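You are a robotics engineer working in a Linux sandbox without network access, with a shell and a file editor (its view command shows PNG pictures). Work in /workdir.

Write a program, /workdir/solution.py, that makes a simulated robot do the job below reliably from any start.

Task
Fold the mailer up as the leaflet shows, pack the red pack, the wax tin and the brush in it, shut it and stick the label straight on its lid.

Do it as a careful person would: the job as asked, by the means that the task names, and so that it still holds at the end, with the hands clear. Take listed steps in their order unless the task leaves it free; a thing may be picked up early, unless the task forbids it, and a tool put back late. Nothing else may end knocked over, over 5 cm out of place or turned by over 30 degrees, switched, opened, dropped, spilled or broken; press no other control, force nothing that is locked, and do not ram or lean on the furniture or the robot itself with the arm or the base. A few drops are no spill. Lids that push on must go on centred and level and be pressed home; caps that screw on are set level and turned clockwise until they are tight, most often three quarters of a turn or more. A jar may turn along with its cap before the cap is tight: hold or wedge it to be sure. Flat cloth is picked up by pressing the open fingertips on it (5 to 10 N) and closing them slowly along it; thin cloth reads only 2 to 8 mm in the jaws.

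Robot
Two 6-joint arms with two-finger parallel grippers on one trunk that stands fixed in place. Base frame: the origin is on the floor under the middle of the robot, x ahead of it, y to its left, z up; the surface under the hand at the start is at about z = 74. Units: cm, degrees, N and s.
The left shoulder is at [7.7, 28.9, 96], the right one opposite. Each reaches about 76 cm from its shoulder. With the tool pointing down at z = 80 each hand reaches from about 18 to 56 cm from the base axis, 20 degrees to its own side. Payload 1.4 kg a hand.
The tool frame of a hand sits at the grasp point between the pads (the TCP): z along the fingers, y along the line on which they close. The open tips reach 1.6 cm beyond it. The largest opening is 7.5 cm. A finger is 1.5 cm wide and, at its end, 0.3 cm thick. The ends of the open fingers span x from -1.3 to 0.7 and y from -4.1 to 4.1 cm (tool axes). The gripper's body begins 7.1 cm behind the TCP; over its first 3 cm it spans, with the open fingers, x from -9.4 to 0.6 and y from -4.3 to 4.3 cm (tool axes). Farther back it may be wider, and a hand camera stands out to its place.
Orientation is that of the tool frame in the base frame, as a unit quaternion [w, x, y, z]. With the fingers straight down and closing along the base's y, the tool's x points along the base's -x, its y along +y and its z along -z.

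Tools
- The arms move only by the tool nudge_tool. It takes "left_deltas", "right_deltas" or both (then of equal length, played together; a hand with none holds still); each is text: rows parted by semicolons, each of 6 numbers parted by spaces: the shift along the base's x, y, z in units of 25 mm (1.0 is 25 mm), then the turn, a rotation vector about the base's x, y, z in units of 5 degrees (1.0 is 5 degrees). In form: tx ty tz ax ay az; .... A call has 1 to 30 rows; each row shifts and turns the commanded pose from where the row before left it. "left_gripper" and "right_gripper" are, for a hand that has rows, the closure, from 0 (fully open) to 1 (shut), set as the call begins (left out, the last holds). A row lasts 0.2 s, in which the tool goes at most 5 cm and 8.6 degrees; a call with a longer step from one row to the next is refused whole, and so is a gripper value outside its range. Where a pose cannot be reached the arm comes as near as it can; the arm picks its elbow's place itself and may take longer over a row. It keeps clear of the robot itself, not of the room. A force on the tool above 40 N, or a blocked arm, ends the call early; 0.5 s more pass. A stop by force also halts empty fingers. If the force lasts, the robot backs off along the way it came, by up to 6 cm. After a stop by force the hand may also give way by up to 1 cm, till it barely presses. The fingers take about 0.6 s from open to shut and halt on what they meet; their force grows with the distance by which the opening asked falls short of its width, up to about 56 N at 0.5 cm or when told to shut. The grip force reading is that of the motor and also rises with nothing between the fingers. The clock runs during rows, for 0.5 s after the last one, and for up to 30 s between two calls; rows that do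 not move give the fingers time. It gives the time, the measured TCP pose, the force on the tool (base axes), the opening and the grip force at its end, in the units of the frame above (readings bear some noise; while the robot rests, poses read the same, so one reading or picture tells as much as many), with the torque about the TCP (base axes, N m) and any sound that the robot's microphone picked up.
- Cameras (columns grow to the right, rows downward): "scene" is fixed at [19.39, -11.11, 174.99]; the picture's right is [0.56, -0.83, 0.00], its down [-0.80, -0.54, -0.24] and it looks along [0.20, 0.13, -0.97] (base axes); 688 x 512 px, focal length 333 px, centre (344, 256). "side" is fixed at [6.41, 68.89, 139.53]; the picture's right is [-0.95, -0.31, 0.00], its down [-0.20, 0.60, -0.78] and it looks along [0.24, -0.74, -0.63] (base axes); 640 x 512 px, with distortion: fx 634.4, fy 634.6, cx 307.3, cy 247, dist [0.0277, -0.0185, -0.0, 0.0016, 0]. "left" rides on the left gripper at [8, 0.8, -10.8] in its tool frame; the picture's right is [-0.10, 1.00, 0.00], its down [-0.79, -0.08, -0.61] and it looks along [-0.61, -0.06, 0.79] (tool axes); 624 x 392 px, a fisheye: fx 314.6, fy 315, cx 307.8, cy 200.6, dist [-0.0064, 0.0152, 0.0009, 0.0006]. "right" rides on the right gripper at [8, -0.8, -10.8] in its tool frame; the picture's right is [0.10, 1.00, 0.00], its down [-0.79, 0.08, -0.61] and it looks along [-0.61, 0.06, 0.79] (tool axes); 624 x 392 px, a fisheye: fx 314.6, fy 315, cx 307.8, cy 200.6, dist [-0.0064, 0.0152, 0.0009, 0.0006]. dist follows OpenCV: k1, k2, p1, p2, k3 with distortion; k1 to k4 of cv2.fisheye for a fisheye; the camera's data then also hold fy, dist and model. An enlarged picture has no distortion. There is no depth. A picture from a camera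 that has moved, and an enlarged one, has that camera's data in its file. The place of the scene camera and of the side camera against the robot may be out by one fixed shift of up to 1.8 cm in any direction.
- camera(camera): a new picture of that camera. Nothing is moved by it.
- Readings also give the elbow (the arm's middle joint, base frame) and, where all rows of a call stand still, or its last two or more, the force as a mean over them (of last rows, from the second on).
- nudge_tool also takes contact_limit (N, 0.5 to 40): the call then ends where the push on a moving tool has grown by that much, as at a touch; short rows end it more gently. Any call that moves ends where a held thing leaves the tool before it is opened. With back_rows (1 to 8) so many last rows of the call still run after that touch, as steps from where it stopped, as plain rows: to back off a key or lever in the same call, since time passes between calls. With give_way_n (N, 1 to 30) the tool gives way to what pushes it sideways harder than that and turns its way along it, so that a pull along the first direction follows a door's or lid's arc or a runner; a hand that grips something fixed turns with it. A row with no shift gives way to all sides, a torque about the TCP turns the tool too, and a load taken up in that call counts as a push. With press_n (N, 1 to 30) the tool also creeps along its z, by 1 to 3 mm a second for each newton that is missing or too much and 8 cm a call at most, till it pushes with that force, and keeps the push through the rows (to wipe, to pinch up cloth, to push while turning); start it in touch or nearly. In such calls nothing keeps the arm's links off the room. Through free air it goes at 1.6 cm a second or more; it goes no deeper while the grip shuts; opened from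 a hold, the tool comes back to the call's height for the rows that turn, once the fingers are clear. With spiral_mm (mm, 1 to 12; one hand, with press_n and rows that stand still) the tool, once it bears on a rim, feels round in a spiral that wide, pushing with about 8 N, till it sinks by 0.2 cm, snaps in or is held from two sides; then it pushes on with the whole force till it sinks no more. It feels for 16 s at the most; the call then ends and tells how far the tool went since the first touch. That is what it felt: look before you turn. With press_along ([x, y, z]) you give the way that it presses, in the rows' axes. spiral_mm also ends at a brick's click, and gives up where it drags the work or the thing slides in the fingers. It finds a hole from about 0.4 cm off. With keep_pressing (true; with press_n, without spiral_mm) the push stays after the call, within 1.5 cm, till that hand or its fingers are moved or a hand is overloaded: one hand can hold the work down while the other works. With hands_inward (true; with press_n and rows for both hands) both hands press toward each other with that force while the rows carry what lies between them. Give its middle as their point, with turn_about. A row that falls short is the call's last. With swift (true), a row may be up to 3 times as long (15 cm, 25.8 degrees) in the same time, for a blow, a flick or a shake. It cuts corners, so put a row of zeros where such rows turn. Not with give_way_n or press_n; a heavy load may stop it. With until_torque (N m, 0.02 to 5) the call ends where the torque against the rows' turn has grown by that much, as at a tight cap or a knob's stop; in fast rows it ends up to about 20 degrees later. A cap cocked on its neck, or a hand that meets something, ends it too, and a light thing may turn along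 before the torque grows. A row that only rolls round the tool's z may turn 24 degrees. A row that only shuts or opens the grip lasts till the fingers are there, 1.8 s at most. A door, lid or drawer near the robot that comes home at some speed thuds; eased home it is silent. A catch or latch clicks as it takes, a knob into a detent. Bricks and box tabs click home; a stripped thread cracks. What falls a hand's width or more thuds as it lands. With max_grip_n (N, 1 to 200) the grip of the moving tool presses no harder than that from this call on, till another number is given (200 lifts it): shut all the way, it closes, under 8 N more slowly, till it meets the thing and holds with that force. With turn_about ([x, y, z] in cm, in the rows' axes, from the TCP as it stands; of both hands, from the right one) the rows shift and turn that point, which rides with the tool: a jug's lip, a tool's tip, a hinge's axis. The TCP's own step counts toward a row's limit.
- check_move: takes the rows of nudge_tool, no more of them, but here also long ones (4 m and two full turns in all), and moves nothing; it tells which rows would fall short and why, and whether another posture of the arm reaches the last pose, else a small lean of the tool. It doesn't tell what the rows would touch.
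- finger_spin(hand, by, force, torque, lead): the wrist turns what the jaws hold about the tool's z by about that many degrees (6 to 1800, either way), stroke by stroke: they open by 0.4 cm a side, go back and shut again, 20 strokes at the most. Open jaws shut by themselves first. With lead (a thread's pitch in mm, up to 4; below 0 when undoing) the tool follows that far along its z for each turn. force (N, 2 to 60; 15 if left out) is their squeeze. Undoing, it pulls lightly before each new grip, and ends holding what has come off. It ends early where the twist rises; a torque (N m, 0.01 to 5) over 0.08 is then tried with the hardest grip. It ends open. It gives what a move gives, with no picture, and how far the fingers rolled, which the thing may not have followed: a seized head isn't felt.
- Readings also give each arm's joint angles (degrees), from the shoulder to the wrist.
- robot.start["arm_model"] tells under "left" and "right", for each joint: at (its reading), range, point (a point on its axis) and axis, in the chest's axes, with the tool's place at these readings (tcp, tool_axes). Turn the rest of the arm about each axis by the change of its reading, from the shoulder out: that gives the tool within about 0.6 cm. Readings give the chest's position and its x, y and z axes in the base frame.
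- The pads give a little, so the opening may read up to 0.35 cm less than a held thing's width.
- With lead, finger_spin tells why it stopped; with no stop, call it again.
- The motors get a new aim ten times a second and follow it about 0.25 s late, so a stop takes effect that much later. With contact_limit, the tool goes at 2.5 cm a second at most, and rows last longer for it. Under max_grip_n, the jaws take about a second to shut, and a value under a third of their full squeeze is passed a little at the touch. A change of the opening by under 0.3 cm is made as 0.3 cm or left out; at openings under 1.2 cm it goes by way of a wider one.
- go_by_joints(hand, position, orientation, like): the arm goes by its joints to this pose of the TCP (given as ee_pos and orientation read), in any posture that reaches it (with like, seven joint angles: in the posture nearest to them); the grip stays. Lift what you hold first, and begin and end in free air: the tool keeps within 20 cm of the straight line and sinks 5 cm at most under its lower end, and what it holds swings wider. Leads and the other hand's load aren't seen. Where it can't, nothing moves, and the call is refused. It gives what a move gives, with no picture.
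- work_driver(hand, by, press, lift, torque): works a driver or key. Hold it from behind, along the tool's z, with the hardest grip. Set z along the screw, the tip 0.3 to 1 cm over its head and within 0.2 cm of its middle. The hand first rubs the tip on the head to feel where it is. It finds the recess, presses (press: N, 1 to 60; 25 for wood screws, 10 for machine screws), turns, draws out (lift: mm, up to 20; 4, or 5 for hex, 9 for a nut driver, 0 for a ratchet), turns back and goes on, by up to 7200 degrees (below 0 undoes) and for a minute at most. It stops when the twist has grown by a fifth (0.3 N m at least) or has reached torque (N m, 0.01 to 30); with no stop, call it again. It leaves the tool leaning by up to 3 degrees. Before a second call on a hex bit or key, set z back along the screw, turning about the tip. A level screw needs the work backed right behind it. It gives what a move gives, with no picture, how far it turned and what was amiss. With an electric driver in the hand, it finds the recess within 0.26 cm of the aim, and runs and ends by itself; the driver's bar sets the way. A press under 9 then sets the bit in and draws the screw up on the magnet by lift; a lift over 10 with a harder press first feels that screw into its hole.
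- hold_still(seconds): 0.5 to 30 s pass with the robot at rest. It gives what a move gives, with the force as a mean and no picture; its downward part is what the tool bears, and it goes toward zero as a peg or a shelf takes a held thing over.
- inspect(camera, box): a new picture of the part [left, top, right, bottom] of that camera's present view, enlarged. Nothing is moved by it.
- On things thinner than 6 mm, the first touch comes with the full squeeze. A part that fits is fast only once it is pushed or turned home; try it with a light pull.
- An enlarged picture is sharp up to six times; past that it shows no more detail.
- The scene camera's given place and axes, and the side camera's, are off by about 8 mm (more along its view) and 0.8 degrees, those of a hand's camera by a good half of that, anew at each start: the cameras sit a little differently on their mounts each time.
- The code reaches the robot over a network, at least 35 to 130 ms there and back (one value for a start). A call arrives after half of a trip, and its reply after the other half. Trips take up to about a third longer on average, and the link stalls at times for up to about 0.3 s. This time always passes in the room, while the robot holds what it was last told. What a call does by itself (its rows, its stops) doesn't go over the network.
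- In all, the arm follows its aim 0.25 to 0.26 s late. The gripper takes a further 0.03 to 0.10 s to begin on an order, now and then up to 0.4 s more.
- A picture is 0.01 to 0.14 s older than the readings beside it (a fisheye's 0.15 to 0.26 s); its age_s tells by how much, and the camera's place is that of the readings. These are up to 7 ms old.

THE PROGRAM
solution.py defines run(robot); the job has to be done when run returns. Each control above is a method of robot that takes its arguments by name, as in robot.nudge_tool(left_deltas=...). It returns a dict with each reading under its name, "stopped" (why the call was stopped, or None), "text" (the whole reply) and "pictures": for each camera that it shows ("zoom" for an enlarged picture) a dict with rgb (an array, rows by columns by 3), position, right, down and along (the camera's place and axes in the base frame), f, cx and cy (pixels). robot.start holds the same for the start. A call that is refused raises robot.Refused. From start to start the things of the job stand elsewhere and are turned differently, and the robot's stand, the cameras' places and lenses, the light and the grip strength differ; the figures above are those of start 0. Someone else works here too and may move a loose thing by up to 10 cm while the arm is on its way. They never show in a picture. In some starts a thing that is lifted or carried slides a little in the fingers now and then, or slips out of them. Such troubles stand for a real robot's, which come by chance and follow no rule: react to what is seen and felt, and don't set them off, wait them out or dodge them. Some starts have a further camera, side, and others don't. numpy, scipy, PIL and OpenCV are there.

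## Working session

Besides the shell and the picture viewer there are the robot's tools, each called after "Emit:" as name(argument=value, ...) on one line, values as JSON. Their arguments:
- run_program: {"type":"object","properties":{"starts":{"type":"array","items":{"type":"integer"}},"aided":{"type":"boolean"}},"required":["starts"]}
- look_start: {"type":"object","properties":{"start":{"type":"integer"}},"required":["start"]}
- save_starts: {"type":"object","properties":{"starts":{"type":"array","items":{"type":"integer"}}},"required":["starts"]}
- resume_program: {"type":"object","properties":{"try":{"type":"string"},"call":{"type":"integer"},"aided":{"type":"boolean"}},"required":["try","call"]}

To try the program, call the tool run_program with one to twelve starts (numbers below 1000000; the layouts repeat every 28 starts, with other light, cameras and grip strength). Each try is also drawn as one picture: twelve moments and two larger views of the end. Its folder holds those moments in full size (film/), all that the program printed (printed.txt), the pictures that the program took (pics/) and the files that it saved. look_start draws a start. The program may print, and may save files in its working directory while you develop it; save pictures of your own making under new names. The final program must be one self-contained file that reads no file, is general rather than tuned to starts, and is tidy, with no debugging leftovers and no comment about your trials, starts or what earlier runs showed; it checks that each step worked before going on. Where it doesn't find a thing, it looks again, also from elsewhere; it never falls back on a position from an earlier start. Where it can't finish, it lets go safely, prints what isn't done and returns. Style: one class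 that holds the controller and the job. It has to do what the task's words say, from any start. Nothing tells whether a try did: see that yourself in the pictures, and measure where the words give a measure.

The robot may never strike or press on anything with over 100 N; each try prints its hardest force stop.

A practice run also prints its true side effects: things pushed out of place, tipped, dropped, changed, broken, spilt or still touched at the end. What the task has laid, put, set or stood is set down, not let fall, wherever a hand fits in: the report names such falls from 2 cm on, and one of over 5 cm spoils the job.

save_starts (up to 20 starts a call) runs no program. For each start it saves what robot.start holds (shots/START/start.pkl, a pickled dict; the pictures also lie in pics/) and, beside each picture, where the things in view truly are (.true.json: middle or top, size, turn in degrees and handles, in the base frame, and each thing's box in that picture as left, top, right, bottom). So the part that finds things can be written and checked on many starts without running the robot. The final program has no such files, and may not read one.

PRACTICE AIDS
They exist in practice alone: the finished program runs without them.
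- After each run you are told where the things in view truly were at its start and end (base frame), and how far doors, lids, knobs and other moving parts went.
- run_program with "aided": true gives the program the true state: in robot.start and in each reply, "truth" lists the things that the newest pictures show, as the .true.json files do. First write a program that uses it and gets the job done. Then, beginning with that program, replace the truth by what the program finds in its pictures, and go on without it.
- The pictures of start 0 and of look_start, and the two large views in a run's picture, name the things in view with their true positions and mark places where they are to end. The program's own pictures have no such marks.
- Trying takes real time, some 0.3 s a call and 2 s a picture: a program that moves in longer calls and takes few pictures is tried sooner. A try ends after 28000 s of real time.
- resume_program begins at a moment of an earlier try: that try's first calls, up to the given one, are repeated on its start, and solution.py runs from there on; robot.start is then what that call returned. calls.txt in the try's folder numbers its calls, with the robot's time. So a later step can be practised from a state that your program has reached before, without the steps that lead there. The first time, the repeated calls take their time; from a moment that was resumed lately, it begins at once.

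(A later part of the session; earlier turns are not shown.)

```bash
cd /workdir/src && cat fold.py
```

```text
    # Moves on the mailer, all in its own frame

    def insist(self, name, least, step, tries, *loose):
        """Repeat a step till the named fold is over `least` degrees; the `loose` folds are measured anew after each try."""
        for _ in range(tries):
            if self.folds[name] > least:
                return
            try:
                step()
            except Trouble:
                self.withdraw()
            self.retry(partial(self.look, *loose))
        if self.folds[name] <= least:
            raise Trouble("the %s is not folded" % name)

    def retry(self, step, tries=3):
        """Repeat a step that checks itself till it runs through."""
        for left in range(tries)[::-1]:
            try:
                return step()
            except Trouble:
                if not left:
                    raise
                self.withdraw()
                with suppress(Trouble):
                    self.look()

    def let_go(self, arm, width=3.5, back=0.0, up=0.0):
        self.relax(arm)
        self.jaws(arm, width)
        self.go(arm, pose(up * UP) @ self.aimed(arm) @ pose(-back * UP))

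    def withdraw(self):
        for move in (lambda arm: self.let_go(arm, max(3.0, arm.width + 1), 2, 4), self.stand_by):
            for arm in self.arms.values():
                try:
                    move(arm)
                except Trouble:
                    self.take(self.robot.nudge_tool(**{arm.name + "_deltas": ";".join(["0 %.1f 0.6 0 0 0" % (0.2 * arm.side)] * 3)}))
                    arm.command, arm.aim = read_pose(self.reply, arm.name), arm.angles.copy()

    def stand_by(self, arm, farther=0.0):
        """Put a hand beside the mailer, where its camera overlooks it."""
        self.travel(arm, pose((max(self.box[0, 3], 34), self.box[1, 3] + (20 + farther) * arm.side, TABLE + 19), lean(arm, 80, 15)))

    def overlook(self, *names):
        for arm in self.arms.values():
            self.stand_by(arm)
        self.look(*names)

    def slide(self, place):
        """Slide the blank, or the shut mailer, to a place under the fingertips of both hands."""
        flat, angles = [(0.5, 14.5, 0.4)], (60, 22, 8)
        if self.folds["lid"] > 60:
            flat, angles = [(0, 8.5, LID + 0.1)], (20, 18, 8)
        elif max(self.folds.values()) < 20:
            flat += [(9, 12.5, 0.4), (18, 12, 0.4)]
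        points = {name: min((vec(u, arm.side * v, z) for u, v, z in flat), key=lambda point: abs(carry(self.box, point)[0] - 34))
                  for name, arm in self.arms.items()}

        def spots(height=0):
            return {name: self.at(points[name] + height * UP, lean(arm, *angles), (0.3, 0, 1.55)) for name, arm in self.arms.items()}

        for name, goal in spots(2.5 + self.folds["base"] / 9).items():
            self.travel(self.arms[name], goal, 0, max_grip_n=200)
        self.move(spots(), 3, dict.fromkeys(HANDS, -10 * UP))
        start = place_of(self.box)
        place = place + np.clip(place - start, (-1.3, -1.3, 0), (0, 1.3, 0))
        for stage in np.linspace(start, place, int(np.abs(place - start) @ vec(0.2, 0.2, 0.05)) + 2)[1:]:
            self.box = on_table(*stage)
            self.urge(spots(), 8, (1, 1, 0), 2)
        self.urge(spots(), 8, (1, 1, 0), 3)
        self.log('slid', place)
        self.move({name: pose(0.6 * UP) @ self.where(arm) for name, arm in self.arms.items()}, 3, rest=0)
        self.move(spots(9))
        self.look()

    def pin(self, arm, u, v, force, angles=(90, 20), width=0):
        """Hold the blank down under the fingertips."""
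        spot = self.at((u, arm.side * v, 0.5), lean(arm, *angles))
        self.travel(arm, pose(UP * (1.5 + (5.65 - u) * max(0, self.folds["base"]) / 45)) @ spot, width, max_grip_n=200)
        self.go(arm, spot, 3, force)

    def nip(self, arm, name, along, rotation):
        """Lift a flat flap off the table: pinch it between its edge and its hinge, and tip the hand inward."""
        panel = PANELS[name]
        width, inward = panel.length + 1.25, -np.sign(rotation[:, 1] @ panel.out)
        inner, outer = vec(0.5, inward * width / 2, 1.6), vec(0.5, -inward * width / 2, 1.6)

        def spot(distance, z, tilt, tip=inner):
            return self.at(beside(panel, along, distance, z), turn(-panel.axis * tilt) @ rotation, tip)

        def felt(tip):
            point = carry(inverse(self.box) @ self.where(arm), tip)
            return (point - panel.point) @ panel.out, point[2]

        wanted = aim = next(self.nip_places[name])
        self.travel(arm, spot(panel.length + 1, 3, 8, outer), width, max_grip_n=200)
        self.go(arm, spot(panel.length + 1, 0.8, 8, outer), within=0.25)
        self.go(arm, spot(panel.length + 1, -0.2, 8, outer), 3, 5)
        table = felt(outer)[1]
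        for _ in range(4):
            self.go(arm, spot(aim, table + 0.9, -1), 3)
            self.go(arm, spot(aim, table + 0.2, -1), 3, 6)
            landed, card = felt(inner)
            self.log('touch', aim, landed, card - table)
            if abs(landed - wanted) < 0.22:
                break
            aim += 0.8 * (wanted - landed)
        self.go(arm, spot(aim, card - 0.1, np.degrees((card - table) / width)), 3, 20)
        self.log('nip', name, felt(inner)[0])
        self.go(arm, self.aimed(arm), press=20, grip=panel.length - 0.25, max_grip_n=8, rest=5)
        pivot = carry(self.aimed(arm), (0.5, inward * arm.width / 2, 1.6))
        self.go(arm, [about(pivot, self.box[:3, :3] @ panel.axis * tilt) @ self.aimed(arm) for tilt in np.linspace(6, 39, 6)], press=12, rest=0)
        self.jaws(arm, 7.5)
        self.rise(arm, 2)
        self.go(arm, spot(aim, 8, 0))

    def sweep_ear(self, arm):
        """With the blank held down, get a fingertip under a raised back ear and lay it right over."""
        name, other = arm.name + " back ear", self.other(arm)
        panel = PANELS[name]

        def spot(x, z, roll):
            return self.at(beside(panel, (8.5, 0), x, z + 0.3 + roll / 250), lean(arm, 0, 25, roll))

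        rising = [(panel.length - 0.7, 0.5)] + [panel.length * cos_sin(angle) - (0.8, 0.5) for angle in (20, 35, 50, 65, 78)]
        rising = rising[min(3, int(max(0, self.folds[name] - 20) / 15)):]
        laying = [spot(*(3.65 * cos_sin(angle) + (0, 0.5)), 5) for angle in np.linspace(110, 174, 5)]
        self.travel(arm, spot(rising[0][0] + 1.9, 4, 30), 0, max_grip_n=200)
        self.pin(other, 2.5, 8, 16, (50, 26, 8))
        self.go(arm, spot(rising[0][0] + 1.9, rising[0][1] - 0.1, 30), within=0.2)
        self.go(arm, [spot(*point, 30) for point in rising] + [spot(-0.6, 3.65, 18)] + laying, 5)
        self.go(arm, laying[-1], press=2 + 5 * (self.folds[name] > 60), rest=3)
        self.go(arm, laying[::-1] + [spot(2.5, 4, 5), spot(3, 9, 5)])
        self.rise(other, 9)

    def fold_back_ear(self, arm):
        name = arm.name + " back ear"

        def step():
            self.arrange("back ears")
            if self.folds[name] < 6:
                self.stand_by(self.other(arm))
                self.nip(arm, name, (8, 0), lean(arm, 0, 10))
            else:
                self.sweep_ear(arm)

        self.insist(name, 82, step, 8, name)

    def reach_of(self, arm, spot, tilts):
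        """The last of the tilts at which the arm still reaches `spot(tilt)` with some to spare."""
        angles, last = arm.aim, tilts[0]
        for tilt in tilts:
            angles, miss = solve(arm, spot(tilt + 3), angles)
            if miss > 0.1 or angles[2] > max(152, arm.aim[2]) or clearance(arm.side, spot(tilt), 1, CHEST) < 2:
                break
            last = tilt
        return last

    def sweep_front(self, arm):
        """Hook one finger under the raised front wall and stand it up; with the other finger on the base, lay it right over."""
        other, panel = self.other(arm), PANELS["front wall"]

        def spot(x, z, tilt, finger=3.75):
            return self.at(beside(panel, (0, 3 * arm.side), x, z + CARD), turn((0, tilt, 0)) @ lean(arm, 90, 28), (0.5, -arm.side * finger, 1.6))

        rising = [(4.9, 0.05, -25), (3.6, 2, -25), (2.3, 3.2, -20), (0.8, 3.9, -10), (-0.5, 4.2, 0)]
        rising = rising[int(np.clip((self.folds["front wall"] - 15) / 20, 0, 3)):]
        x, z, tilt = rising[0]
        self.travel(arm, spot(7.1, z + 3, -25), 7.5, max_grip_n=200)
        self.pin(other, 2.7, 8, 22, (90, 34), 4.2)
        self.go(arm, [spot(x + 2.2, z + 3, tilt), spot(x + 2.2, z, tilt)], within=0.2)
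        self.go(arm, [spot(*point) for point in rising], 5, (2, 0, 0), rest=0)
        self.urge({arm.name: spot(*rising[-1])}, 7, (1, 1, 0), 3)
        top = self.reach_of(arm, lambda tilt: spot(-7.3, 0, tilt, -3.75), range(22, 35, 3))
        self.urge({arm.name: spot(-7.3, 0.8, top, -3.75)}, 7, (1, 1, 0), 3)
        self.go(arm, spot(-7.3, -0.1, top, -3.75), 3, (3, 0, -24))
        landed = carry(inverse(self.box) @ self.where(arm), (0.5, arm.side * 3.75, 1.6))[0] + 5.65
        self.peek('stood %.1f %d' % (landed, top))
        if landed < 6.4:
            raise Trouble("the front wall did not give way")
        self.go(arm, spot(-landed, -0.1, top, -3), 2, (5, 0, -24), 6, max_grip_n=25)
        self.rise(other, 9)
        for width, tilt, rest in ((5, top - 2, 4), (landed - 3.6, top - 2, 10), (landed - 4.1, top - 5, 24)):
            self.go(arm, spot(-landed, -0.1, tilt, -width / 2), 2, (5, 0, -24), width, rest=rest)
        self.peek('laid')
        self.go(arm, spot(-landed, -0.1, 22, -3.75), 4, 10, 7.5)
        self.go(arm, [spot(0.5, 4, 20), spot(2, 4.5, 0), spot(2, 9, 0)], 6)

    def front_spot(self, arm, z, tilt):
        return self.box @ about(PANELS["front wall"].point, (0, tilt, 0)) @ tip_at((-5.65, arm.side * 5.2, z), lean(arm, 90, 35))

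    def held(self, arm, least, most):
        self.log('held', arm.name, arm.width)
        if not least < arm.width < most:
            raise Trouble("the %s hand does not hold what it should" % arm.name)

    def fold_front_wall(self):
        def step():
            self.prepare_front()
            arm = self.right if self.box[1, 3] > -2 else self.left
            self.stand_by(self.other(arm))
            if self.folds["front wall"] < 8:
                self.nip(arm, "front wall", (0, 6.5 * arm.side), lean(arm, 90, 18))
            else:
                self.sweep_front(arm)

        self.insist("front wall", 73, step, 10, "front wall")
        with suppress(Trouble):
            self.insist("front wall", 80.5, step, 3, "front wall")

    def fold_front_ear(self, arm):
        """While the other hand holds the front wall, wrap its ear around with one finger and pinch the fold."""
        name, other = arm.name + " front ear", self.other(arm)

        def spot(u, v, z=2.6):
            return self.at((u, arm.side * v, z), lean(arm, 90, 40), (-1, arm.side * 2.3, 1.55))

        def step():
            self.prepare_front()
            self.travel(arm, spot(-8.5, 11.8, 10), 4.6, max_grip_n=200)
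            self.travel(other, self.front_spot(other, 9, -6), 4, max_grip_n=200, within=0.25)
            self.go(other, self.front_spot(other, 3.2, -6))
            self.jaws(other, 0, 30)
            self.held(other, 0.1, 0.7)
            self.go(other, self.aimed(other), press=3)
            self.go(arm, spot(-8.5, 11.8), within=0.3)
            self.go(arm, [spot(-5, 11.8), spot(-3.2, 11.2), spot(-2.7, 9.5), spot(-3, 7.8), spot(-3.3, 6.9)], 5)
            self.jaws(arm, 0, 20)
            self.held(arm, 0.38, 1.6)
            self.folds[name] = 95
            self.jaws(arm, 4.6)
            self.go(arm, [spot(-2.9, 9), spot(-2.9, 11.2), spot(-2.9, 11.2, 10)], 8)
            self.go(other, self.front_spot(other, 3.2, 5), 4, (1, 0, -5))
            self.let_go(other, up=8)

        self.insist(name, 82, step, 4, "front wall")

    def ear_spot(self, arm, wall, ear, level):
        """The pose of a hand on a back ear at these angles; it points straight down where the wall stands at `level`."""
        name = arm.name + " back ear"
        upright = panel_frame(name, {"back wall": level, name: 90})
        grasp = inverse(self.box @ upright) @ self.at(carry(upright, (8.4, arm.side * 12.4, 0.15)), lean(arm))
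        return self.box @ panel_frame(name, {"back wall": wall, name: ear}) @ grasp

    def take_ear(self, arm, pitch):
        """Take a back ear as a handle, at this pitch or the least that can be reached; gives the `level` of the hold."""
        for level in self.folds["back wall"] - pitch - np.arange(0, 40, 3):
            spot = self.ear_spot(arm, self.folds["back wall"], np.clip(self.folds[arm.name + " back ear"], 80, 94), level)
            angles = self.postures(arm, pose(4 * UP) @ spot, 0.1)
            if angles is not None and angles[2] > 35:
                break
        self.travel(arm, pose(4 * UP) @ spot, 4, max_grip_n=200, within=0.25)
        self.go(arm, spot, 6)
        self.jaws(arm, 0)
        self.log('level', level)
        self.held(arm, 0.1, 0.7)
        return level

    def turn_back(self, arm, angle, level, press=4):
        self.go(arm, [self.ear_spot(arm, stage, 88, level) for stage in np.linspace(self.folds["back wall"], angle, 8)[1:]], 4, press)
        self.folds["back wall"] = angle - 3

    def crease_back(self, arm):
        """While the other hand pins the blank, turn the back wall up by its ear as far as this arm can, and ease it back."""
        level = self.take_ear(arm, -26)
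        top = self.reach_of(arm, lambda angle: self.ear_spot(arm, angle, 88, level), np.linspace(level + 10, min(92, level + 49), 16))
        self.turn_back(arm, top, level)
        self.peek('top')
        self.turn_back(arm, 0.6 * top, level)
        self.let_go(arm, 3.5, 2, 4)
        self.stand_by(arm)
        self.look()

    def wall_spot(self, arm, u, z, pitch):
        return self.at((u, arm.side * 9.4, z), lean(arm, 0, pitch))

    def stand_back(self, arm, angle):
        """Stand the back wall up hand over hand, and end with this hand holding it at an angle."""
        other = self.other(arm)
        self.stand_by(other)
        self.pin(arm, -2.5, 14.5, 8)
        self.look()
        level = self.take_ear(other, -14)
        self.turn_back(other, min(level + 48, 64), level)
        self.rise(arm, 9)
        self.look()
        level = self.take_ear(arm, self.folds["back wall"] - 50)
        self.let_go(other, 3.5, 5, 2)
        self.turn_back(arm, angle, level)
        self.look()
        self.log('miss', angle, 0)
        self.folds["back wall"] = 87

    def square_up(self, arm):
        """Bring the back wall just short of upright, and end with this hand holding it by its ear, the fingertips on the base."""
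        other, spot, angle = self.other(arm), partial(self.wall_spot, arm, pitch=42), 88
        for slack in (2.4, 3, 4.5):
            self.stand_back(other, angle)
            self.travel(arm, spot(1, 9), 3.5, max_grip_n=200, within=0.25)
            self.go(arm, spot(2.4, 1.1), 6, within=0.2)
            self.go(arm, spot(2.4, 0.7), 3, 8, 1.5)
            self.jaws(arm, 0)
            self.held(arm, 0.1, 0.7)
            self.let_go(other, 3.5, 5, 2)
            self.stand_by(other)
            self.look("front wall")
            miss = 86 - self.folds["back wall"]
            if abs(miss) < slack:
                return
            self.log('redo', miss)
            angle += np.clip(0.6 * miss, -2.5, 2.5)
            self.withdraw()
            self.look()
        raise Trouble("the back wall is not upright")

    def side_spot(self, arm, v, z, roll, pitch=32, u=-1.3, width=0.0):
        return self.at((u, arm.side * v, z), lean(arm, 0, pitch, roll), (0.3, arm.side * width / 2, 1.55))

    def curl_side(self, arm):
        """The other hand tilts the mailer by its far side; this one scoops the flat side up and curls it over the ears."""
        other, spot = self.other(arm), partial(self.side_spot, arm)
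        hold = self.aimed(other)
        self.travel(arm, spot(24.5, 4, 42, 10), 0, max_grip_n=200)
        self.go(arm, spot(24.5, 1.2, 42, 10), within=0.25)
        self.go(other, self.box @ about(vec(0, other.side * 10, 0), (9 * arm.side, 0, 0)) @ inverse(self.box) @ hold, 3)
        self.go(arm, [spot(20.5, 1.4, 42, 10), spot(20.3, 3.5, 42, 10)], 5)
        self.go(other, hold, press=8)
        self.go(arm, [spot(18, 7.3, 42, 12), spot(14.5, 9.9, 38, 25), spot(10, 11.6, 35), spot(7, 10.8, 25), spot(5, 8.5, 18)], 5)
        self.go(arm, [spot(v, z, 18) for v, z in ((4.4, 6.6), (4.4, 5.3), (4.9, 4.2), (5.6, 3.3))], 4, 2)
        self.peek('curled')
        self.go(arm, [spot(4.9, 4.5, 18), spot(5, 8, 18), spot(9, 10.5, 25), spot(17, 10.5, 30, 20), spot(21, 9, 35, 16)], 6)

    def jaw_spot(self, arm, v, z, roll, width=1.0):
        return self.side_spot(arm, v, z, roll, 16 if v > 15 else 24, -1.2 - width / 4, width)

    def clamp_side(self, arm):
        """Stand a curled side up with one finger, and bring its inner wall down with the other."""
        jaw = partial(self.jaw_spot, arm, width=5)
        self.travel(arm, jaw(21, 7, 35), 5, max_grip_n=200)
        self.go(arm, jaw(17, 4, 35), within=0.25)
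        self.go(arm, [jaw(13.5, 4.2, 35), jaw(11.2, 5, 30), jaw(9.9, 4.6, 20)], 5)
        for width, z in ((4.7, 4.2), (3.9, 3.3), (2.9, 2.7), (2, 2.2)):
            self.urge({arm.name: jaw(10, z, 0, width=width)}, 8, rounds=3, grip={arm.name: width}, max_grip_n=14)

    def seat_tabs(self, arm):
        """Squeeze the foot of the inner wall over the slots, and draw it down till its tabs click."""
        for force in (28, 36, 45):
            self.go(arm, self.jaw_spot(arm, 10, 1.7, 10), 3, grip=1.8, max_grip_n=force)
            self.jaws(arm, 0, force)
            self.held(arm, 0.6, 3)
            self.go(arm, self.jaw_spot(arm, 10, 1.7, -6), 3, grip=0, rest=4)
            self.log('squeezed', arm.width)
            self.jaws(arm, 0, force / 2 if arm.width < 1.3 else force)
            self.go(arm, self.jaw_spot(arm, 10, 0.7, -1), 3, 0.55 * force, rest=4)
            if self.clicked:
                break
            self.peek('no click')
            self.relax(arm)
            self.jaws(arm, arm.width + 0.7)

    def fold_side(self, arm):
        """While the other hand holds the far side, roll this side over its ears till its tabs are home."""
        parts, self.clicked = [arm.name + part for part in (" outer wall", " wall top", " inner wall")], False
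        standing = 0
        for _ in range(4):
            with suppress(Trouble):
                if self.folds[parts[0]] < 40:
                    self.curl_side(arm)
                    self.folds.update(zip(parts, (50, 50, 15)))
                if self.folds[parts[0]] < 80:
                    self.clamp_side(arm)
                else:
                    self.straddle(arm)
                self.folds.update(zip(parts, (90, 81, 99)))
                self.seat_tabs(arm)
            self.let_go(arm, 4, up=8)
            self.stand_by(arm)
            if self.clicked:
                self.look(parts[0])
            if not self.clicked or self.folds[parts[0]] < 80:
                self.look(*parts, guesses=((52, 35, 71), (52, 36, 36), (90, 81, 99), (10, 5, 5)))
            for force in (16, 28):
                if self.folds[parts[0]] > 80 and not self.clicked:
                    self.press_ridge(arm, force)
            standing += self.folds[parts[0]] > 84
            if self.folds[parts[0]] > 80 and (self.clicked or standing > 2):
                self.folds.update(zip(parts, (90, 81, 99)))
                self.let_go(self.other(arm), 3.5, 3, 5)
                self.stand_by(self.other(arm))
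                return self.look()
        raise Trouble("the %s side is not locked" % arm.name)

    def straddle(self, arm):
        self.travel(arm, self.wall_spot(arm, -2, 9, 30), 4, max_grip_n=200, within=0.25)
        self.go(arm, self.wall_spot(arm, -0.7, 2.6, 30), 6)

    def press_ridge(self, arm, force):
        self.travel(arm, self.at((-1.4, arm.side * 9.3, 9), lean(arm, 90, 8)), 2.5, max_grip_n=200)
        self.go(arm, pose(-1.5 * UP) @ self.aimed(arm), within=0.2)
        self.go(arm, pose(-0.8 * UP) @ self.aimed(arm), 3, force)
        self.rise(arm, 4)
        self.stand_by(arm)

    def take_side(self, stage):
        """Take the finished right side, draw the mailer to its place for a stage and hold it down there."""
        arm, place = self.right, self.make_room(stage)
        self.stand_by(self.left, max(0, place[1] - self.box[1, 3]))
        self.straddle(arm)
        self.jaws(arm, 0)
        self.held(arm, 0.5, 1.5)
        grasp, stages = inverse(self.box) @ self.aimed(arm), np.linspace(place_of(self.box), place, 5)
        self.box = on_table(*place)
        self.go(arm, [on_table(*stage) @ grasp for stage in stages], 5, 1)
        self.go(arm, self.aimed(arm), press=8)
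        self.look()

    def prepare_front(self):
        """Bring the front wall into reach; if the leaflet leaves no room for that, crease the back wall so that the lid stands up."""
        for _ in range(3):
            wall, cramped = self.folds["back wall"], self.choose_place("front")[0] > 4
            if self.folds["base"] < 8 and (wall > 31 or wall < 5 and not cramped):
                break
            self.arrange("back wall")
            arm = self.right if self.box[1, 3] > 0 else self.left
            self.stand_by(arm)
            self.pin(self.other(arm), 0, 14.5, 6, (80, 20))
            self.look()
            self.crease_back(arm)
            self.rise(self.other(arm), 9)
        self.arrange("front")

    def arrange(self, stage):
        for _ in range(3):
            place = self.make_room(stage)
            if np.allclose(place, place_of(self.box)):
                break
            self.slide(place)

    def fold_right_side(self):
        if self.folds["right outer wall"] < 20:
            self.arrange("right side")
        self.square_up(self.left)
        self.fold_side(self.right)

    def fold_left_side(self):
        self.take_side("left side")
        self.fold_side(self.left)

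    def fold_up(self):
        for arm in self.arms.values():
            self.fold_back_ear(arm)
        self.fold_front_wall()
        for arm in self.arms.values():
            self.fold_front_ear(arm)
        self.retry(self.fold_right_side, 4)
        self.retry(self.fold_left_side)
```

```bash
cd /workdir/src && cat model.py; cat t25.py; cat off.py; cat dry.py; cat final.sh; cat mk.sh; cat r.sh
```

```text
UP = vec(0, 0, 1)
CARD = 0.3
LID = 6.45
TIP = vec(-0.25, 0, 1.55)
FINGER_ENDS = np.array([(0.52, -3.9, 1.43), (0.52, 3.9, 1.43)])


def tip_at(point, rotation, tip=TIP):
    """The tool pose that puts a point of the hand on the given point."""
    return pose(np.asarray(point, float) - rotation @ tip, rotation)


def mailer_panels():
    """The blank in its own frame (x toward the lid, y to the left): parent, hinge and outline of each panel.

    The base's hinge is its rear edge, about which the lid's weight can tip it up.
    """
    panels = {}

    def add(name, parent, out, distance, outline):
        out = vec(*out, 0)
        panels[name] = SimpleNamespace(parent=parent, out=out, axis=np.cross(out, UP), point=out * distance + UP * CARD / 2,
                                       outline=np.array(outline, float), length=(np.array(outline) @ out[:2]).max() - distance)

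    def whole(half):
        return half + [(x, -y) for x, y in half[::-1]]

    add("base", None, (-1, 0), -5.65, whole([(-5.65, 9.82), (5.65, 9.82)]))
    add("front wall", "base", (-1, 0), 5.65, whole([(-10.9, 0.3), (-11.3, 0.9), (-11.9, 1.15), (-11.9, 9.5), (-5.65, 9.5)]))
    add("back wall", "base", (1, 0), 5.65, whole([(5.65, 9.5), (11.95, 9.5)]))
    add("lid", "back wall", (1, 0), 11.95, whole([(11.95, 8.7), (22.6, 8.7)]))
    add("tuck flap", "lid", (1, 0), 22.6, whole([(22.6, 8.15), (26, 8.15), (27.1, 7.85), (27.95, 7.05), (28.3, 5.9)]))
    for hand, side in zip(HANDS, (1, -1)):
        ear = np.array([(5.95, 9.5), (5.95, 14.2), (6.3, 14.65), (10.2, 14.65), (11.5, 12.3), (11.75, 9.5)])
        for name, parent, distance, outline in (
                ("front ear", "front wall", 9.5, ear * (-1, 1)), ("back ear", "back wall", 9.5, ear),
                ("outer wall", "base", 9.82, [(-5.75, 9.82), (-5.75, 16.13), (5.75, 16.13), (5.75, 9.82)]),
                ("wall top", hand + " outer wall", 16.13, [(-5.35, 16.13), (-5.32, 16.8), (5.32, 16.8), (5.35, 16.13)]),
                ("inner wall", hand + " wall top", 16.8, [(-5.32, 16.8), (-5.05, 22.8), (5.05, 22.8), (5.32, 16.8)]),
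                ("lid wing", "lid", 8.7, [(12.2, 8.7), (12.5, 10.3), (13.4, 11.7), (14.7, 12.9), (16.6, 14), (20.2, 14), (21.9, 8.7)])):
            add(hand + " " + name, parent, (0, side), distance, np.multiply(outline, (1, side)))
    return panels


PANELS = mailer_panels()


@lru_cache(4096)
def hinge_motion(name, angle):
    return about(PANELS[name].point, PANELS[name].axis * angle)


def panel_frame(name, folds):
    """The motion that takes a panel from the flat blank to where the folds put it."""
    return np.eye(4) if name is None else panel_frame(PANELS[name].parent, folds) @ hinge_motion(name, folds.get(name, 0.0))


def beside(panel, along, distance, height):
    """A point at some distance outside a panel's hinge."""
    return np.r_[(panel.point + panel.out * distance)[:2] + along, height]


def block(xs, ys, zs):
    return np.array(np.meshgrid(xs, ys, zs), float).reshape(3, -1).T


@lru_cache(None)
def panel_points(name, step=0.7):
    """Points all over a panel of the flat blank."""
    outline = PANELS[name].outline
    rim = [np.linspace(a, b, int(np.linalg.norm(b - a) / step) + 2) for a, b in zip(outline, np.roll(outline, 1, 0))]
    grid = block(*(np.arange(low, high, 1.5 * step) for low, high in zip(outline.min(0), outline.max(0))), 0)[:, :2]
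    inner = [p for p in grid if cv2.pointPolygonTest(outline.astype(np.float32), tuple(p), False) > 0]
    return np.insert(np.vstack(rim + inner), 2, CARD / 2, 1)


@lru_cache(None)
def hand_parts(side, width):
    """Convex pieces of a hand in its tool frame; the first two are the fingertips."""
    cuts = ((1.55, -1.0, 0.3), (0, -1.8, 0.6), (-3, -5.2, 1.6), (-5.5, -9.5, 2.4))
    parts = [np.vstack([block((heel, 0.5), (k * width / 2, k * (width / 2 + thick)), z) for z, heel, thick in pair])
             for pair in zip(cuts, cuts[1:]) for k in (1, -1)]
    parts += [block((-9.4, 0.6), (-4.3, 4.3), (-10.5, -5.5)), block((-7, -2), (-5.25 - width / 2, 0), (-7.5, -5)),
              block((-7.2, -1.6), (-2.8, 2.8), (-21, -10.5)), block((-2, 9), (-1.5, 1.5), (-13.5, -11.5)),
              block((7.5, 10.5), (0.8 * side - 1.5, 0.8 * side + 1.5), (-13.5, -10.5))]
    return [ConvexHull(part) for part in parts]


def hand_gaps(side, tool, width, points, first=0):
    """About how far each of the points is from the hand; below zero where it lies inside."""
    local = carry(inverse(tool), points)
    return np.min([(part.equations[:, :3] @ local.T + part.equations[:, 3:]).max(0) for part in hand_parts(side, round(width, 1))[first:]], 0)


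def clearance(side, tool, width, points, first=0):
    return hand_gaps(side, tool, width, points, first).min()


def hand_corners(side, tool, width, first=0):
    return carry(tool, np.vstack([part.points for part in hand_parts(side, round(width, 1))[first:]]))


def balls(points, radius=0.0):
    return np.c_[points, np.full(len(points), radius)]


def arm_balls(arm, angles):
    """Balls that cover the links from the shoulder to the wrist."""
    tool, places, axes = chain(arm, angles)
    wrist = carry(tool, (-4.4, 0, -16.6))
    return balls(np.vstack([np.linspace(places[1], places[2], 6), np.linspace(places[2], places[3], 8),
                            (places[3] + wrist) / 2, wrist - 5.5 * axes[4]]), 4.3)


def hand_balls(tool):
    """Balls that cover a hand."""
    return np.vstack([balls(carry(tool, block((-7, -2), (-4, 0, 3), -7.5)), 3.5), balls(carry(tool, block(-2, (-2, 2), -2)), 3.2),
                      balls(carry(tool, block((-4.4, 0, 3, 6, 9), 0, -12)), 2.8)])


def room(arm, angles, width, obstacles, first=0):
    """How far an arm at these angles is from the nearest of the obstacles, given as balls."""
    tool = true_pose(arm, angles, 0.0)
    links = arm_balls(arm, angles)[6:]
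    gap = (cdist(links[:, :3], obstacles[:, :3]) - links[:, 3:] - obstacles[:, 3]).min()
    near = obstacles[np.linalg.norm(obstacles[:, :3] - carry(tool, (-1, 0, -9)), axis=1) - obstacles[:, 3] < 18]
    if len(near):
        gap = min(gap, (hand_gaps(arm.side, tool, width, near[:, :3], first) - near[:, 3]).min())
    return min(gap, hand_corners(arm.side, tool, width, first)[:, 2].min() - TABLE, 4.0)


CHEST = block((16.5, 13), np.arange(-42, 42, 1.5), (79.2, 81.5, 84, 86.2))
ITEMS = ("red pack", "wax tin", "brush")
LABEL = block((-4.25, 4.25), (-2.5, 2.5), 0)
LABEL_SEAT = pose((-4.05, 0, 7.5))
# Corner points of the loose things, each in a frame on the table under its middle, and their foot's middle for the leaflet.
TIN_RIM = 1.0
SOLIDS = {
    "red pack": block((-3.1, 3.1), (-2.25, 2.25), (0, 1.7)),
    "wax tin": np.array([(*2.5 * cos_sin(angle), z) for angle in range(0, 360, 20) for z in (0, 1.7)]),
    "brush": np.vstack([block((-3.5, 3.5), (-1.7, 1.7), (0, 1.0)), block((-3.1, 3.1), (-1.4, 1.4), 1.8)]),
    "label feeder": block((-5.9, 5.9), (-6, 6), (0, 7.5)),
    "leaflet": np.vstack([block(0, (-20, 20), 0), block(12, (-20, 20), 26.5)]),
}


@lru_cache(None)
def solid_points(name):
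    """Points on and in a loose thing, about a centimetre apart."""
    corners = SOLIDS[name]
    if name == "leaflet":
        return np.linspace(np.linspace(*corners[:2], 25), np.linspace(*corners[2:], 25), 18).reshape(-1, 3)
    grid = block(*(np.linspace(low, high, int(high - low) + 1) for low, high in zip(corners.min(0), corners.max(0))))
    faces = ConvexHull(corners).equations
    return np.vstack([corners, grid[np.abs((grid @ faces[:, :3].T + faces[:, 3]).max(1)) < 0.3]])
from dry import *
import dry
def fresh(stage,**F):
    s=Dry(11,True); s.box=on_table(*STAGES[stage][0]); s.folds.update({k.replace('_',' '):v for k,v in F.items()})
    s.anchor=lambda a:setattr(a,"adrift",False); s.prepare_front=lambda:0; s.make_room=lambda st:place_of(s.box); s.stand_by=lambda *a:0
    s.park(s.left); s.park(s.right); s.reset(); return s
def env(P):
    P=P[P[:,2]<8.5]; return np.array([P[np.abs(P[:,0]-u)<=2.01,1].max(initial=0) for u in U]).round().astype(int)
def dense(side,T,w):
    o=[]
    for p in hand_parts(side,round(w,1)):
        q=p.points; o.append((q[:,None,None]*np.linspace(0,1,6)[:,None]+q[None,:,None]*np.linspace(1,0,6)[:,None]).reshape(-1,3))
    return carry(T,np.vstack(o))
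U=np.arange(-20,25,4); print('u   ',U)
E=dict(left_back_ear=90,right_back_ear=90); W=dict(E,front_wall=88,left_front_ear=90,right_front_ear=90)
RS=dict(W,back_wall=88,right_outer_wall=90,right_wall_top=81,right_inner_wall=99); AL=dict(RS,left_outer_wall=90,left_wall_top=81,left_inner_wall=99)
def tr(f):
    try: f()
    except Trouble as e: print('  T',e)
jobs={
'back ears':({},lambda s:[(s.nip(a,a.name+' back ear',(8,0),lean(a,0,10)),s.sweep_ear(a)) for a in s.arms.values()]),
'back wall':(E,lambda s:[(s.pin(s.other(a),0,14.5,6,(80,20)),s.crease_back(a),s.folds.update({'back wall':0})) for a in s.arms.values()]),
'front':(E,lambda s:[(s.nip(a,'front wall',(0,6.5*a.side),lean(a,90,18)),tr(lambda:s.sweep_front(a)),s.fold_front_ear(a)) for a in s.arms.values()]),
'right side':(W,lambda s:(s.square_up(s.left),s.curl_side(s.right),s.let_go(s.left,3.5,3,5))),
'left side':(RS,lambda s:(s.take_side('left side'),s.curl_side(s.left),s.clamp_side(s.left),s.press_ridge(s.left,5))),
'lid':(AL,lambda s:(s.pinch_wing(s.left),s.leave_wing(s.left),s.hold_tuck(s.left))),
'tuck':(dict(AL,lid=90,tuck_flap=90,left_lid_wing=95,right_lid_wing=95),lambda s:(s.touch_lid(3),s.go(s.left,s.dab_spot(s.left,3,0)))),
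}
for st,(F,job) in jobs.items():
    s=fresh(st,**F); M=s.mailer_points(np.eye(4)); job(s)
    a=env(np.vstack([dense(1,inverse(s.box)@T,w) for h,T,w,q in s.path if h=='left']))
    b=env(np.vstack([M]+[dense(1,T,2) for arm,T in s.stage_poses(st,np.eye(4)) if arm.side>0]))
    s.reset(); s.urge=lambda *a:0; s.folds=fresh(st,**F).folds; tr(lambda:s.slide(place_of(s.box)))
    c=env(np.vstack([dense(1,inverse(s.box)@T,w) for h,T,w,q in s.path if h=='left']))
    print(st,'\n real ',a,'\n check',b,'\n slide',c)
import sys,os,warnings; warnings.simplefilter('ignore')
os.makedirs('/workdir/tmp/off',exist_ok=True); os.chdir('/workdir/tmp/off')
exec(open('/workdir/solution.py').read())
def load(r,n):
    a=r.split('_'); d='%03d_start%s'%(int(a[0]),a[1])
    return Dev(SimpleNamespace(start=pickle.load(open('/workdir/runs/%s/start.pkl'%d,'rb'))),resume=(d,n))
import sys,pickle,os; os.chdir('/workdir/tmp')
exec(open('/workdir/solution.py').read())
class Mock:
    class Refused(Exception): pass
    def __init__(s,n): s.start=pickle.load(open(f'/workdir/shots/{n}/start.pkl','rb'))
    def hold_still(s,seconds): return None
PL=block((16.5,14,11),np.arange(-42,42,1.5),(79.2,81.5,84,86.2))
class Dry(MailerJob):
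    def __init__(s,n=11,fast=True):
        MailerJob.__init__(s,Mock(n)); s.fast=fast; s.reset()
    def reset(s): s.j3=0; s.gap=9; s.marg=99; s.tops=[]; s.path=[]
    def take(s,r): return r and MailerJob.take(s,r)
    def play(s,aims,push=None,grip=None,within=None,**k):
        for h,A in aims.items():
            a=s.arms[h]; a.aim=a.angles=A[-1]; a.width=max(0,(grip or {}).get(h,a.width)); a.push=(push or {}).get(h,np.zeros(3))
            for q in A[:0:-2]:
                T=true_pose(a,q,0.); s.j3=max(s.j3,q[2]); s.gap=min(s.gap,clearance(a.side,T,a.width,PL)); s.path.append((h,T,a.width,q))
    def travel(s,a,goal,grip=None,*x,**k):
        if not s.fast: return MailerJob.travel(s,a,goal,grip,*x,**k)
        q=s.postures(a,goal)
        if q is None: raise Trouble('reach %s %s'%(a.name,goal[:3,3]))
        s.play({a.name:[a.aim,q]},grip=None if grip is None else {a.name:grip})
    def reach_of(s,*a): s.tops.append(MailerJob.reach_of(s,*a)); return s.tops[-1]
    def look(s,*a,**k): pass
    log=peek=held=save=has_moved=look
#!/bin/bash
cd /workdir/src; cat geo.py model.py sight.py const.py ctl.py see.py plan.py fold.py finish.py | grep -v "self\.log(\|self\.peek(" > ../solution.py
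printf '\n\ndef run(robot):\n    MailerJob(robot).run()\n' >> ../solution.py; python3 -m py_compile ../solution.py
#!/bin/bash
cd /workdir/src; cat geo.py model.py sight.py const.py ctl.py see.py plan.py fold.py finish.py harness.py ${1:-e.py} > ../solution.py; python3 -m py_compile ../solution.py
#!/bin/bash
# r.sh run_start call 'code'
cd /workdir/src; printf "def go(robot):\n    s=Dev(robot,resume=('%03d_start%s',%s)); L,R=s.left,s.right\n    %s\n" $((10#${1%_*})) ${1#*_} $2 "$3" > e2.py; ./mk.sh e2.py
```

```bash
cd /workdir/src && ./mk.sh && python3 t25.py; cat t6.py; cat harness.py; ls ../shots | head -50
```

```text
u    [-20 -16 -12  -8  -4   0   4   8  12  16  20  24]
back ears 
 real  [ 0  0  0 23 23 13 25 25 25 19  0  0] 
 check [ 0  0 15 23 23 23 25 25 25 19 14  9] 
 slide [ 0  0  0 27 29 19 20 15  0  0  0  0]
back wall 
 real  [ 0  0 12 12 28 29 19 13 13 14 14  0] 
 check [ 0  0 15 15 28 29 23 13 13 14 14  9] 
 slide [ 0  0  0 27 29 19 20 15  0  0  0  0]
front 
 real  [15 18 30 30 30 25 25 19  0  0  0  0] 
 check [ 0 18 30 30 23 23 23 18 12 14 14  9] 
 slide [ 0  0  0 27 29 19 20 15  0  0  0  0]
right side 
 real  [ 0 13 13 15 15 15 13 13 13 13  0  0] 
 check [ 0  0 12 12 23 23 23 13 12 14 14  9] 
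 slide [ 0  0  0 27 29 19 20 15  0  0  0  0]
left side 
 real  [ 0 10 34  0 36 36 37 37  0  0  0  0] 
 check [ 0  0 34 34 36 36 36 37  0  0  0  0] 
 slide [ 0  0  0 27 29 19 20 15  0  0  0  0]
lid 
 real  [0 0 0 0 0 0 0 0 0 0 0 0] 
 check [ 0  0  0  0 10 10 12  0  0  0  0  0] 
 slide [ 0  0  0 27 29 19 20 15  0  0  0  0]
tuck 
 real  [0 0 0 0 3 3 2 0 0 0 0 0] 
 check [ 0  0  0  0 10 10 10  0  0  0  0  0] 
 slide [ 0  0  0  0  0 10  0  0  0  0  0  0]
from dry import *
import dry
sys.path.append('/workdir/dev'); from lay import truth
fr=lambda t:on_table(*t['centre'][:2],t['yaw']+90)
print(np.allclose(label_hold(40,-15,-1),turn((0,40,0))@turn((0,0,-15))@turn((-90,0,0))@turn((0,-90,0))@np.diag([-1.,1,-1])))
def mk(n,fast):
    s=Dry(n,fast); T=truth(n);  s.box=fr(T['mailer']); s.things={k:fr(T[k]) for k in ITEMS if k in T}; s.things['label feeder']=fr(T['label'])@pose((4,0,0)); s.things['leaflet']=on_table(61,0,15); s.bare=GRID[...,0]>20; return s
if sys.argv[1]=='l':
  for n in range(28):
    s=mk(n,True); s.box=on_table(39,-3,0); s.log=lambda *a:print(n,a[1][0],*a[2:6],a[6][2],end=' | ')
    try: s.plan_label()
    except Trouble: print(n,'NONE',end=' | ')
else:
  s=mk(int(sys.argv[1]),False)
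  s.anchor=lambda a:setattr(a,"adrift",False); s.view=lambda *a:None; s.sight_feeder=lambda:1; s.truth={}; s.log=lambda *a:print(*a,end=" ") if a[0]=="sight" else 0; s.seat_tabs=lambda a:setattr(s,"clicked",True); s.scan=lambda a:[]; dry.find_thing=lambda v,n,a:s.things[n]; dry.find_label=lambda v,f:f; dry.fit_solid=lambda v,n,p:(s.things[n],1)
  def look(*N,**k):
    for n in N:
        if 'ear' in n or n=='front wall': s.folds[n]=min(s.folds[n]+40,90)
        if n=="tuck flap" and s.folds["lid"]>40 and len(N)>1: s.folds[n]=50
    if s.folds['back wall']<70: s.folds['back wall']=min(s.folds['back wall'],max(s.tops+[0])*.43 if s.tops and not N else 99)
    print(*N,place_of(s.box).round(),round(s.j3),round(s.gap,1),*np.round(s.tops),end=' | '); s.reset()
  s.look=look; s.park(s.left); s.park(s.right)
  try:
    for f in (s.fold_up,s.pack,s.shut,s.label): f(); print(f.__name__,time.process_time())
  except Trouble as e:
    print('\n',e,[f.name for f in traceback.extract_tb(e.__traceback__)])
    for a in s.arms.values():
        ob=s.obstacles(a); T=s.aimed(a); g=hand_gaps(a.side,T,7.5,ob[:,:3])-ob[:,3]; print(a.aim.round(),T[:3,3],room(a,a.aim,7.5,ob),g.min(),ob[g.argmin()])


import pickle, glob, time, traceback
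np.set_printoptions(precision=2,suppress=True,linewidth=200)
TM={}
class Dev(MailerJob):
    def __init__(s,robot,resume=None):
        MailerJob.__init__(s,SimpleNamespace(start=pickle.load(open('/workdir/runs/%s/start.pkl'%resume[0],'rb'))) if resume else robot); s.n=0; s.truth={}; s.fresh={}; s.told={}; s.tbox=None; s.start0=None
        class W:
            start=robot.start
            def __getattr__(w,k):
                f=getattr(robot,k)
                if k=='Refused': return f
                def g(**a):
                    s.n+=1; t=time.time(); r=f(**a); TM[k]=round(TM.get(k,0)+time.time()-t,1); s.note(r)
                    for l in r['text'].split('\n'):
                        if 'heard' in l: s.log('SOUND',l[:80])
                    return r
                return g
        s.robot=W(); s.note(robot.start)
        if resume:
            d='/workdir/runs/'+resume[0]
            s.__dict__.update(pickle.load(open(d+'/state%d.pkl'%resume[1],'rb'))); s.left,s.right=s.arms.values(); s.take(robot.start); [a.__dict__.setdefault('adrift',True) for a in s.arms.values()]
            W.start=pickle.load(open(d+'/start.pkl','rb'))
        pickle.dump(dict(W.start),open('start.pkl','wb'))
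    def save(s):
        pickle.dump({k:v for k,v in s.__dict__.items() if k not in('robot','reply') and not callable(v)},open('state%d.pkl'%s.n,'wb'))
    def log(s,*a):
        with open('log.txt','a') as f: print(s.n,*a,file=f)
    def note(s,r):
        F={t['name']:t for t in r.get('truth') or []}; s.fresh.update(F); s.truth.update(F)
        if 'mailer' in F: s.tbox=on_table(*F['mailer']['centre'][:2],F['mailer']['yaw']+90)
        elif all('mailer %s wall top'%h in F for h in HANDS):
            a,c=[np.array(F['mailer %s wall top'%h]['centre']) for h in HANDS]; d=a-c
            if min(a[2],c[2])>80: s.tbox=on_table(*(a+c)[:2]/2,np.degrees(np.arctan2(-d[0],d[1])))
    def view(s,name,*a,**k):
        v=MailerJob.view(s,name,*a,**k)
        with open('views.pkl','ab') as f: pickle.dump(dict(n=s.n,name=name,picture={**v.picture,'rgb':cv2.imencode('.jpg',v.picture['rgb'][...,::-1],[1,95,cv2.IMWRITE_JPEG_SAMPLING_FACTOR,0x111111])[1]},camera=v.camera,seen=np.packbits(v.seen>0),box=s.box,folds=dict(s.folds),things=dict(s.things),tbox=s.tbox,truth=s.truth,fresh=s.fresh,asked=getattr(s,'asked',None),G=getattr(s,'G',None)),f)
        return v
    def ts(s):
        F={n[7:]:t['now'] for n,t in s.truth.items() if 'now' in t}; m=s.fresh.get('mailer',{})
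        return '%s t%s '%(place_of(s.G@s.tbox).round(1),m.get('tilt','?'))+' '.join(''.join(w[0] for w in n.split()).upper()+'=%.0f'%a for n,a in sorted(F.items()) if abs(a-s.told.get(n,0))>1.9 and not s.told.update({n:a}))
    def peek(s,tag):
        if not s.PEEK: return
        s.fresh={}
        for c in HANDS: s.view(c)
        s.log(tag,s.left.width,s.right.width,s.ts()); s.save()
    PEEK=True
    def fine(s,tag,h='right'):
        for c in ('scene',h): s.view(c)
        s.log(tag,s.left.width,s.right.width,[s.truth['mailer '+n]['now'] for n in ('front wall','back wall',h+' outer wall',h+' wall top',h+' inner wall')],'t',s.truth['mailer']['tilt'],*[carry(inverse(s.box)@s.where(a),TIP).round(1) for a in s.arms.values()]); s.save()
    def look(s,*names,**k):
        s.fresh={}; s.asked=names
        try: fit=MailerJob.look(s,*names,**k)
        finally: s.asked=None
        ab=lambda n:''.join(w[0] for w in n.split()).upper()
        if s.tbox is None: s.log('look',place_of(s.box).round(1),'s%.2f'%fit.share,*['%s=%.0f'%(ab(n),a) for n,a in s.folds.items() if abs(a-s.told.get(n,0))>3 and not s.told.update({n:a})])
        else:
            T={n[7:]:t['now'] for n,t in s.fresh.items() if 'now' in t}; e=place_of(inverse(s.G@s.tbox)@s.box)
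            s.log('look',s.ts(),*['ERR',e.round(1)]*bool(np.abs(e/(.45,.45,2.5)).max()>1),*['s%.2f'%fit.share]*bool(fit.share<.85),*['%s?%.0f/%.0f'%(ab(n),s.folds[n],a) for n,a in T.items() if abs(s.folds[n]-a)>(4 if n in names+('back wall',) else 15)])
        s.save()
    MAXT=3
    def calibrate(s):
        MailerJob.calibrate(s); s.G=s.box@inverse(s.tbox) if s.tbox is not None else None
    def send(s,orders,*a,**k):
        try: return MailerJob.send(s,orders,*a,**k)
        except Trouble as e: s.log('STOP',s.left.angles[2].round(),s.right.angles[2].round(),[f.name for f in traceback.extract_stack()[-7:-2]]); raise
def _init(e,*a):
    Exception.__init__(e,*a)
    with open('log.txt','a') as f: print('  Trouble',str(e)[:100],traceback.extract_stack()[-3].name,file=f)
    TM['tr']=TM.get('tr',0)+1
    if TM['tr']>Dev.MAXTR: raise RuntimeError('too many troubles')
Dev.MAXTR=4
Trouble.__init__=_init
def run(robot):
    try: go(robot)
    except Exception as e: print('FAILED',repr(e)[:200],[(f.name,f.lineno) for f in traceback.extract_tb(e.__traceback__)[1:]])
    print(TM,round(time.process_time()))
def trace(s,cams=('scene',)):
    snd=s.send
    def f(orders,*a,**k):
        try: snd(orders,*a,**k)
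        finally:
            s.fresh={}
            for c in cams: s.view(c,s.mailer_points(s.box))
            s.log([x.lineno for x in traceback.extract_stack() if x.name not in('f','play','move','go','urge','settle','jaws','travel','rise')][-1],s.ts(),*['%s%s'%(h[0],carry(inverse(s.box)@s.where(s.arms[h]),TIP).round(1)) for h in orders])
    s.send=f
0
1
10
11
12
13
14
15
16
17
18
19
2
20
21
22
23
24
25
26
27
3
4
5
6
7
8
9
```

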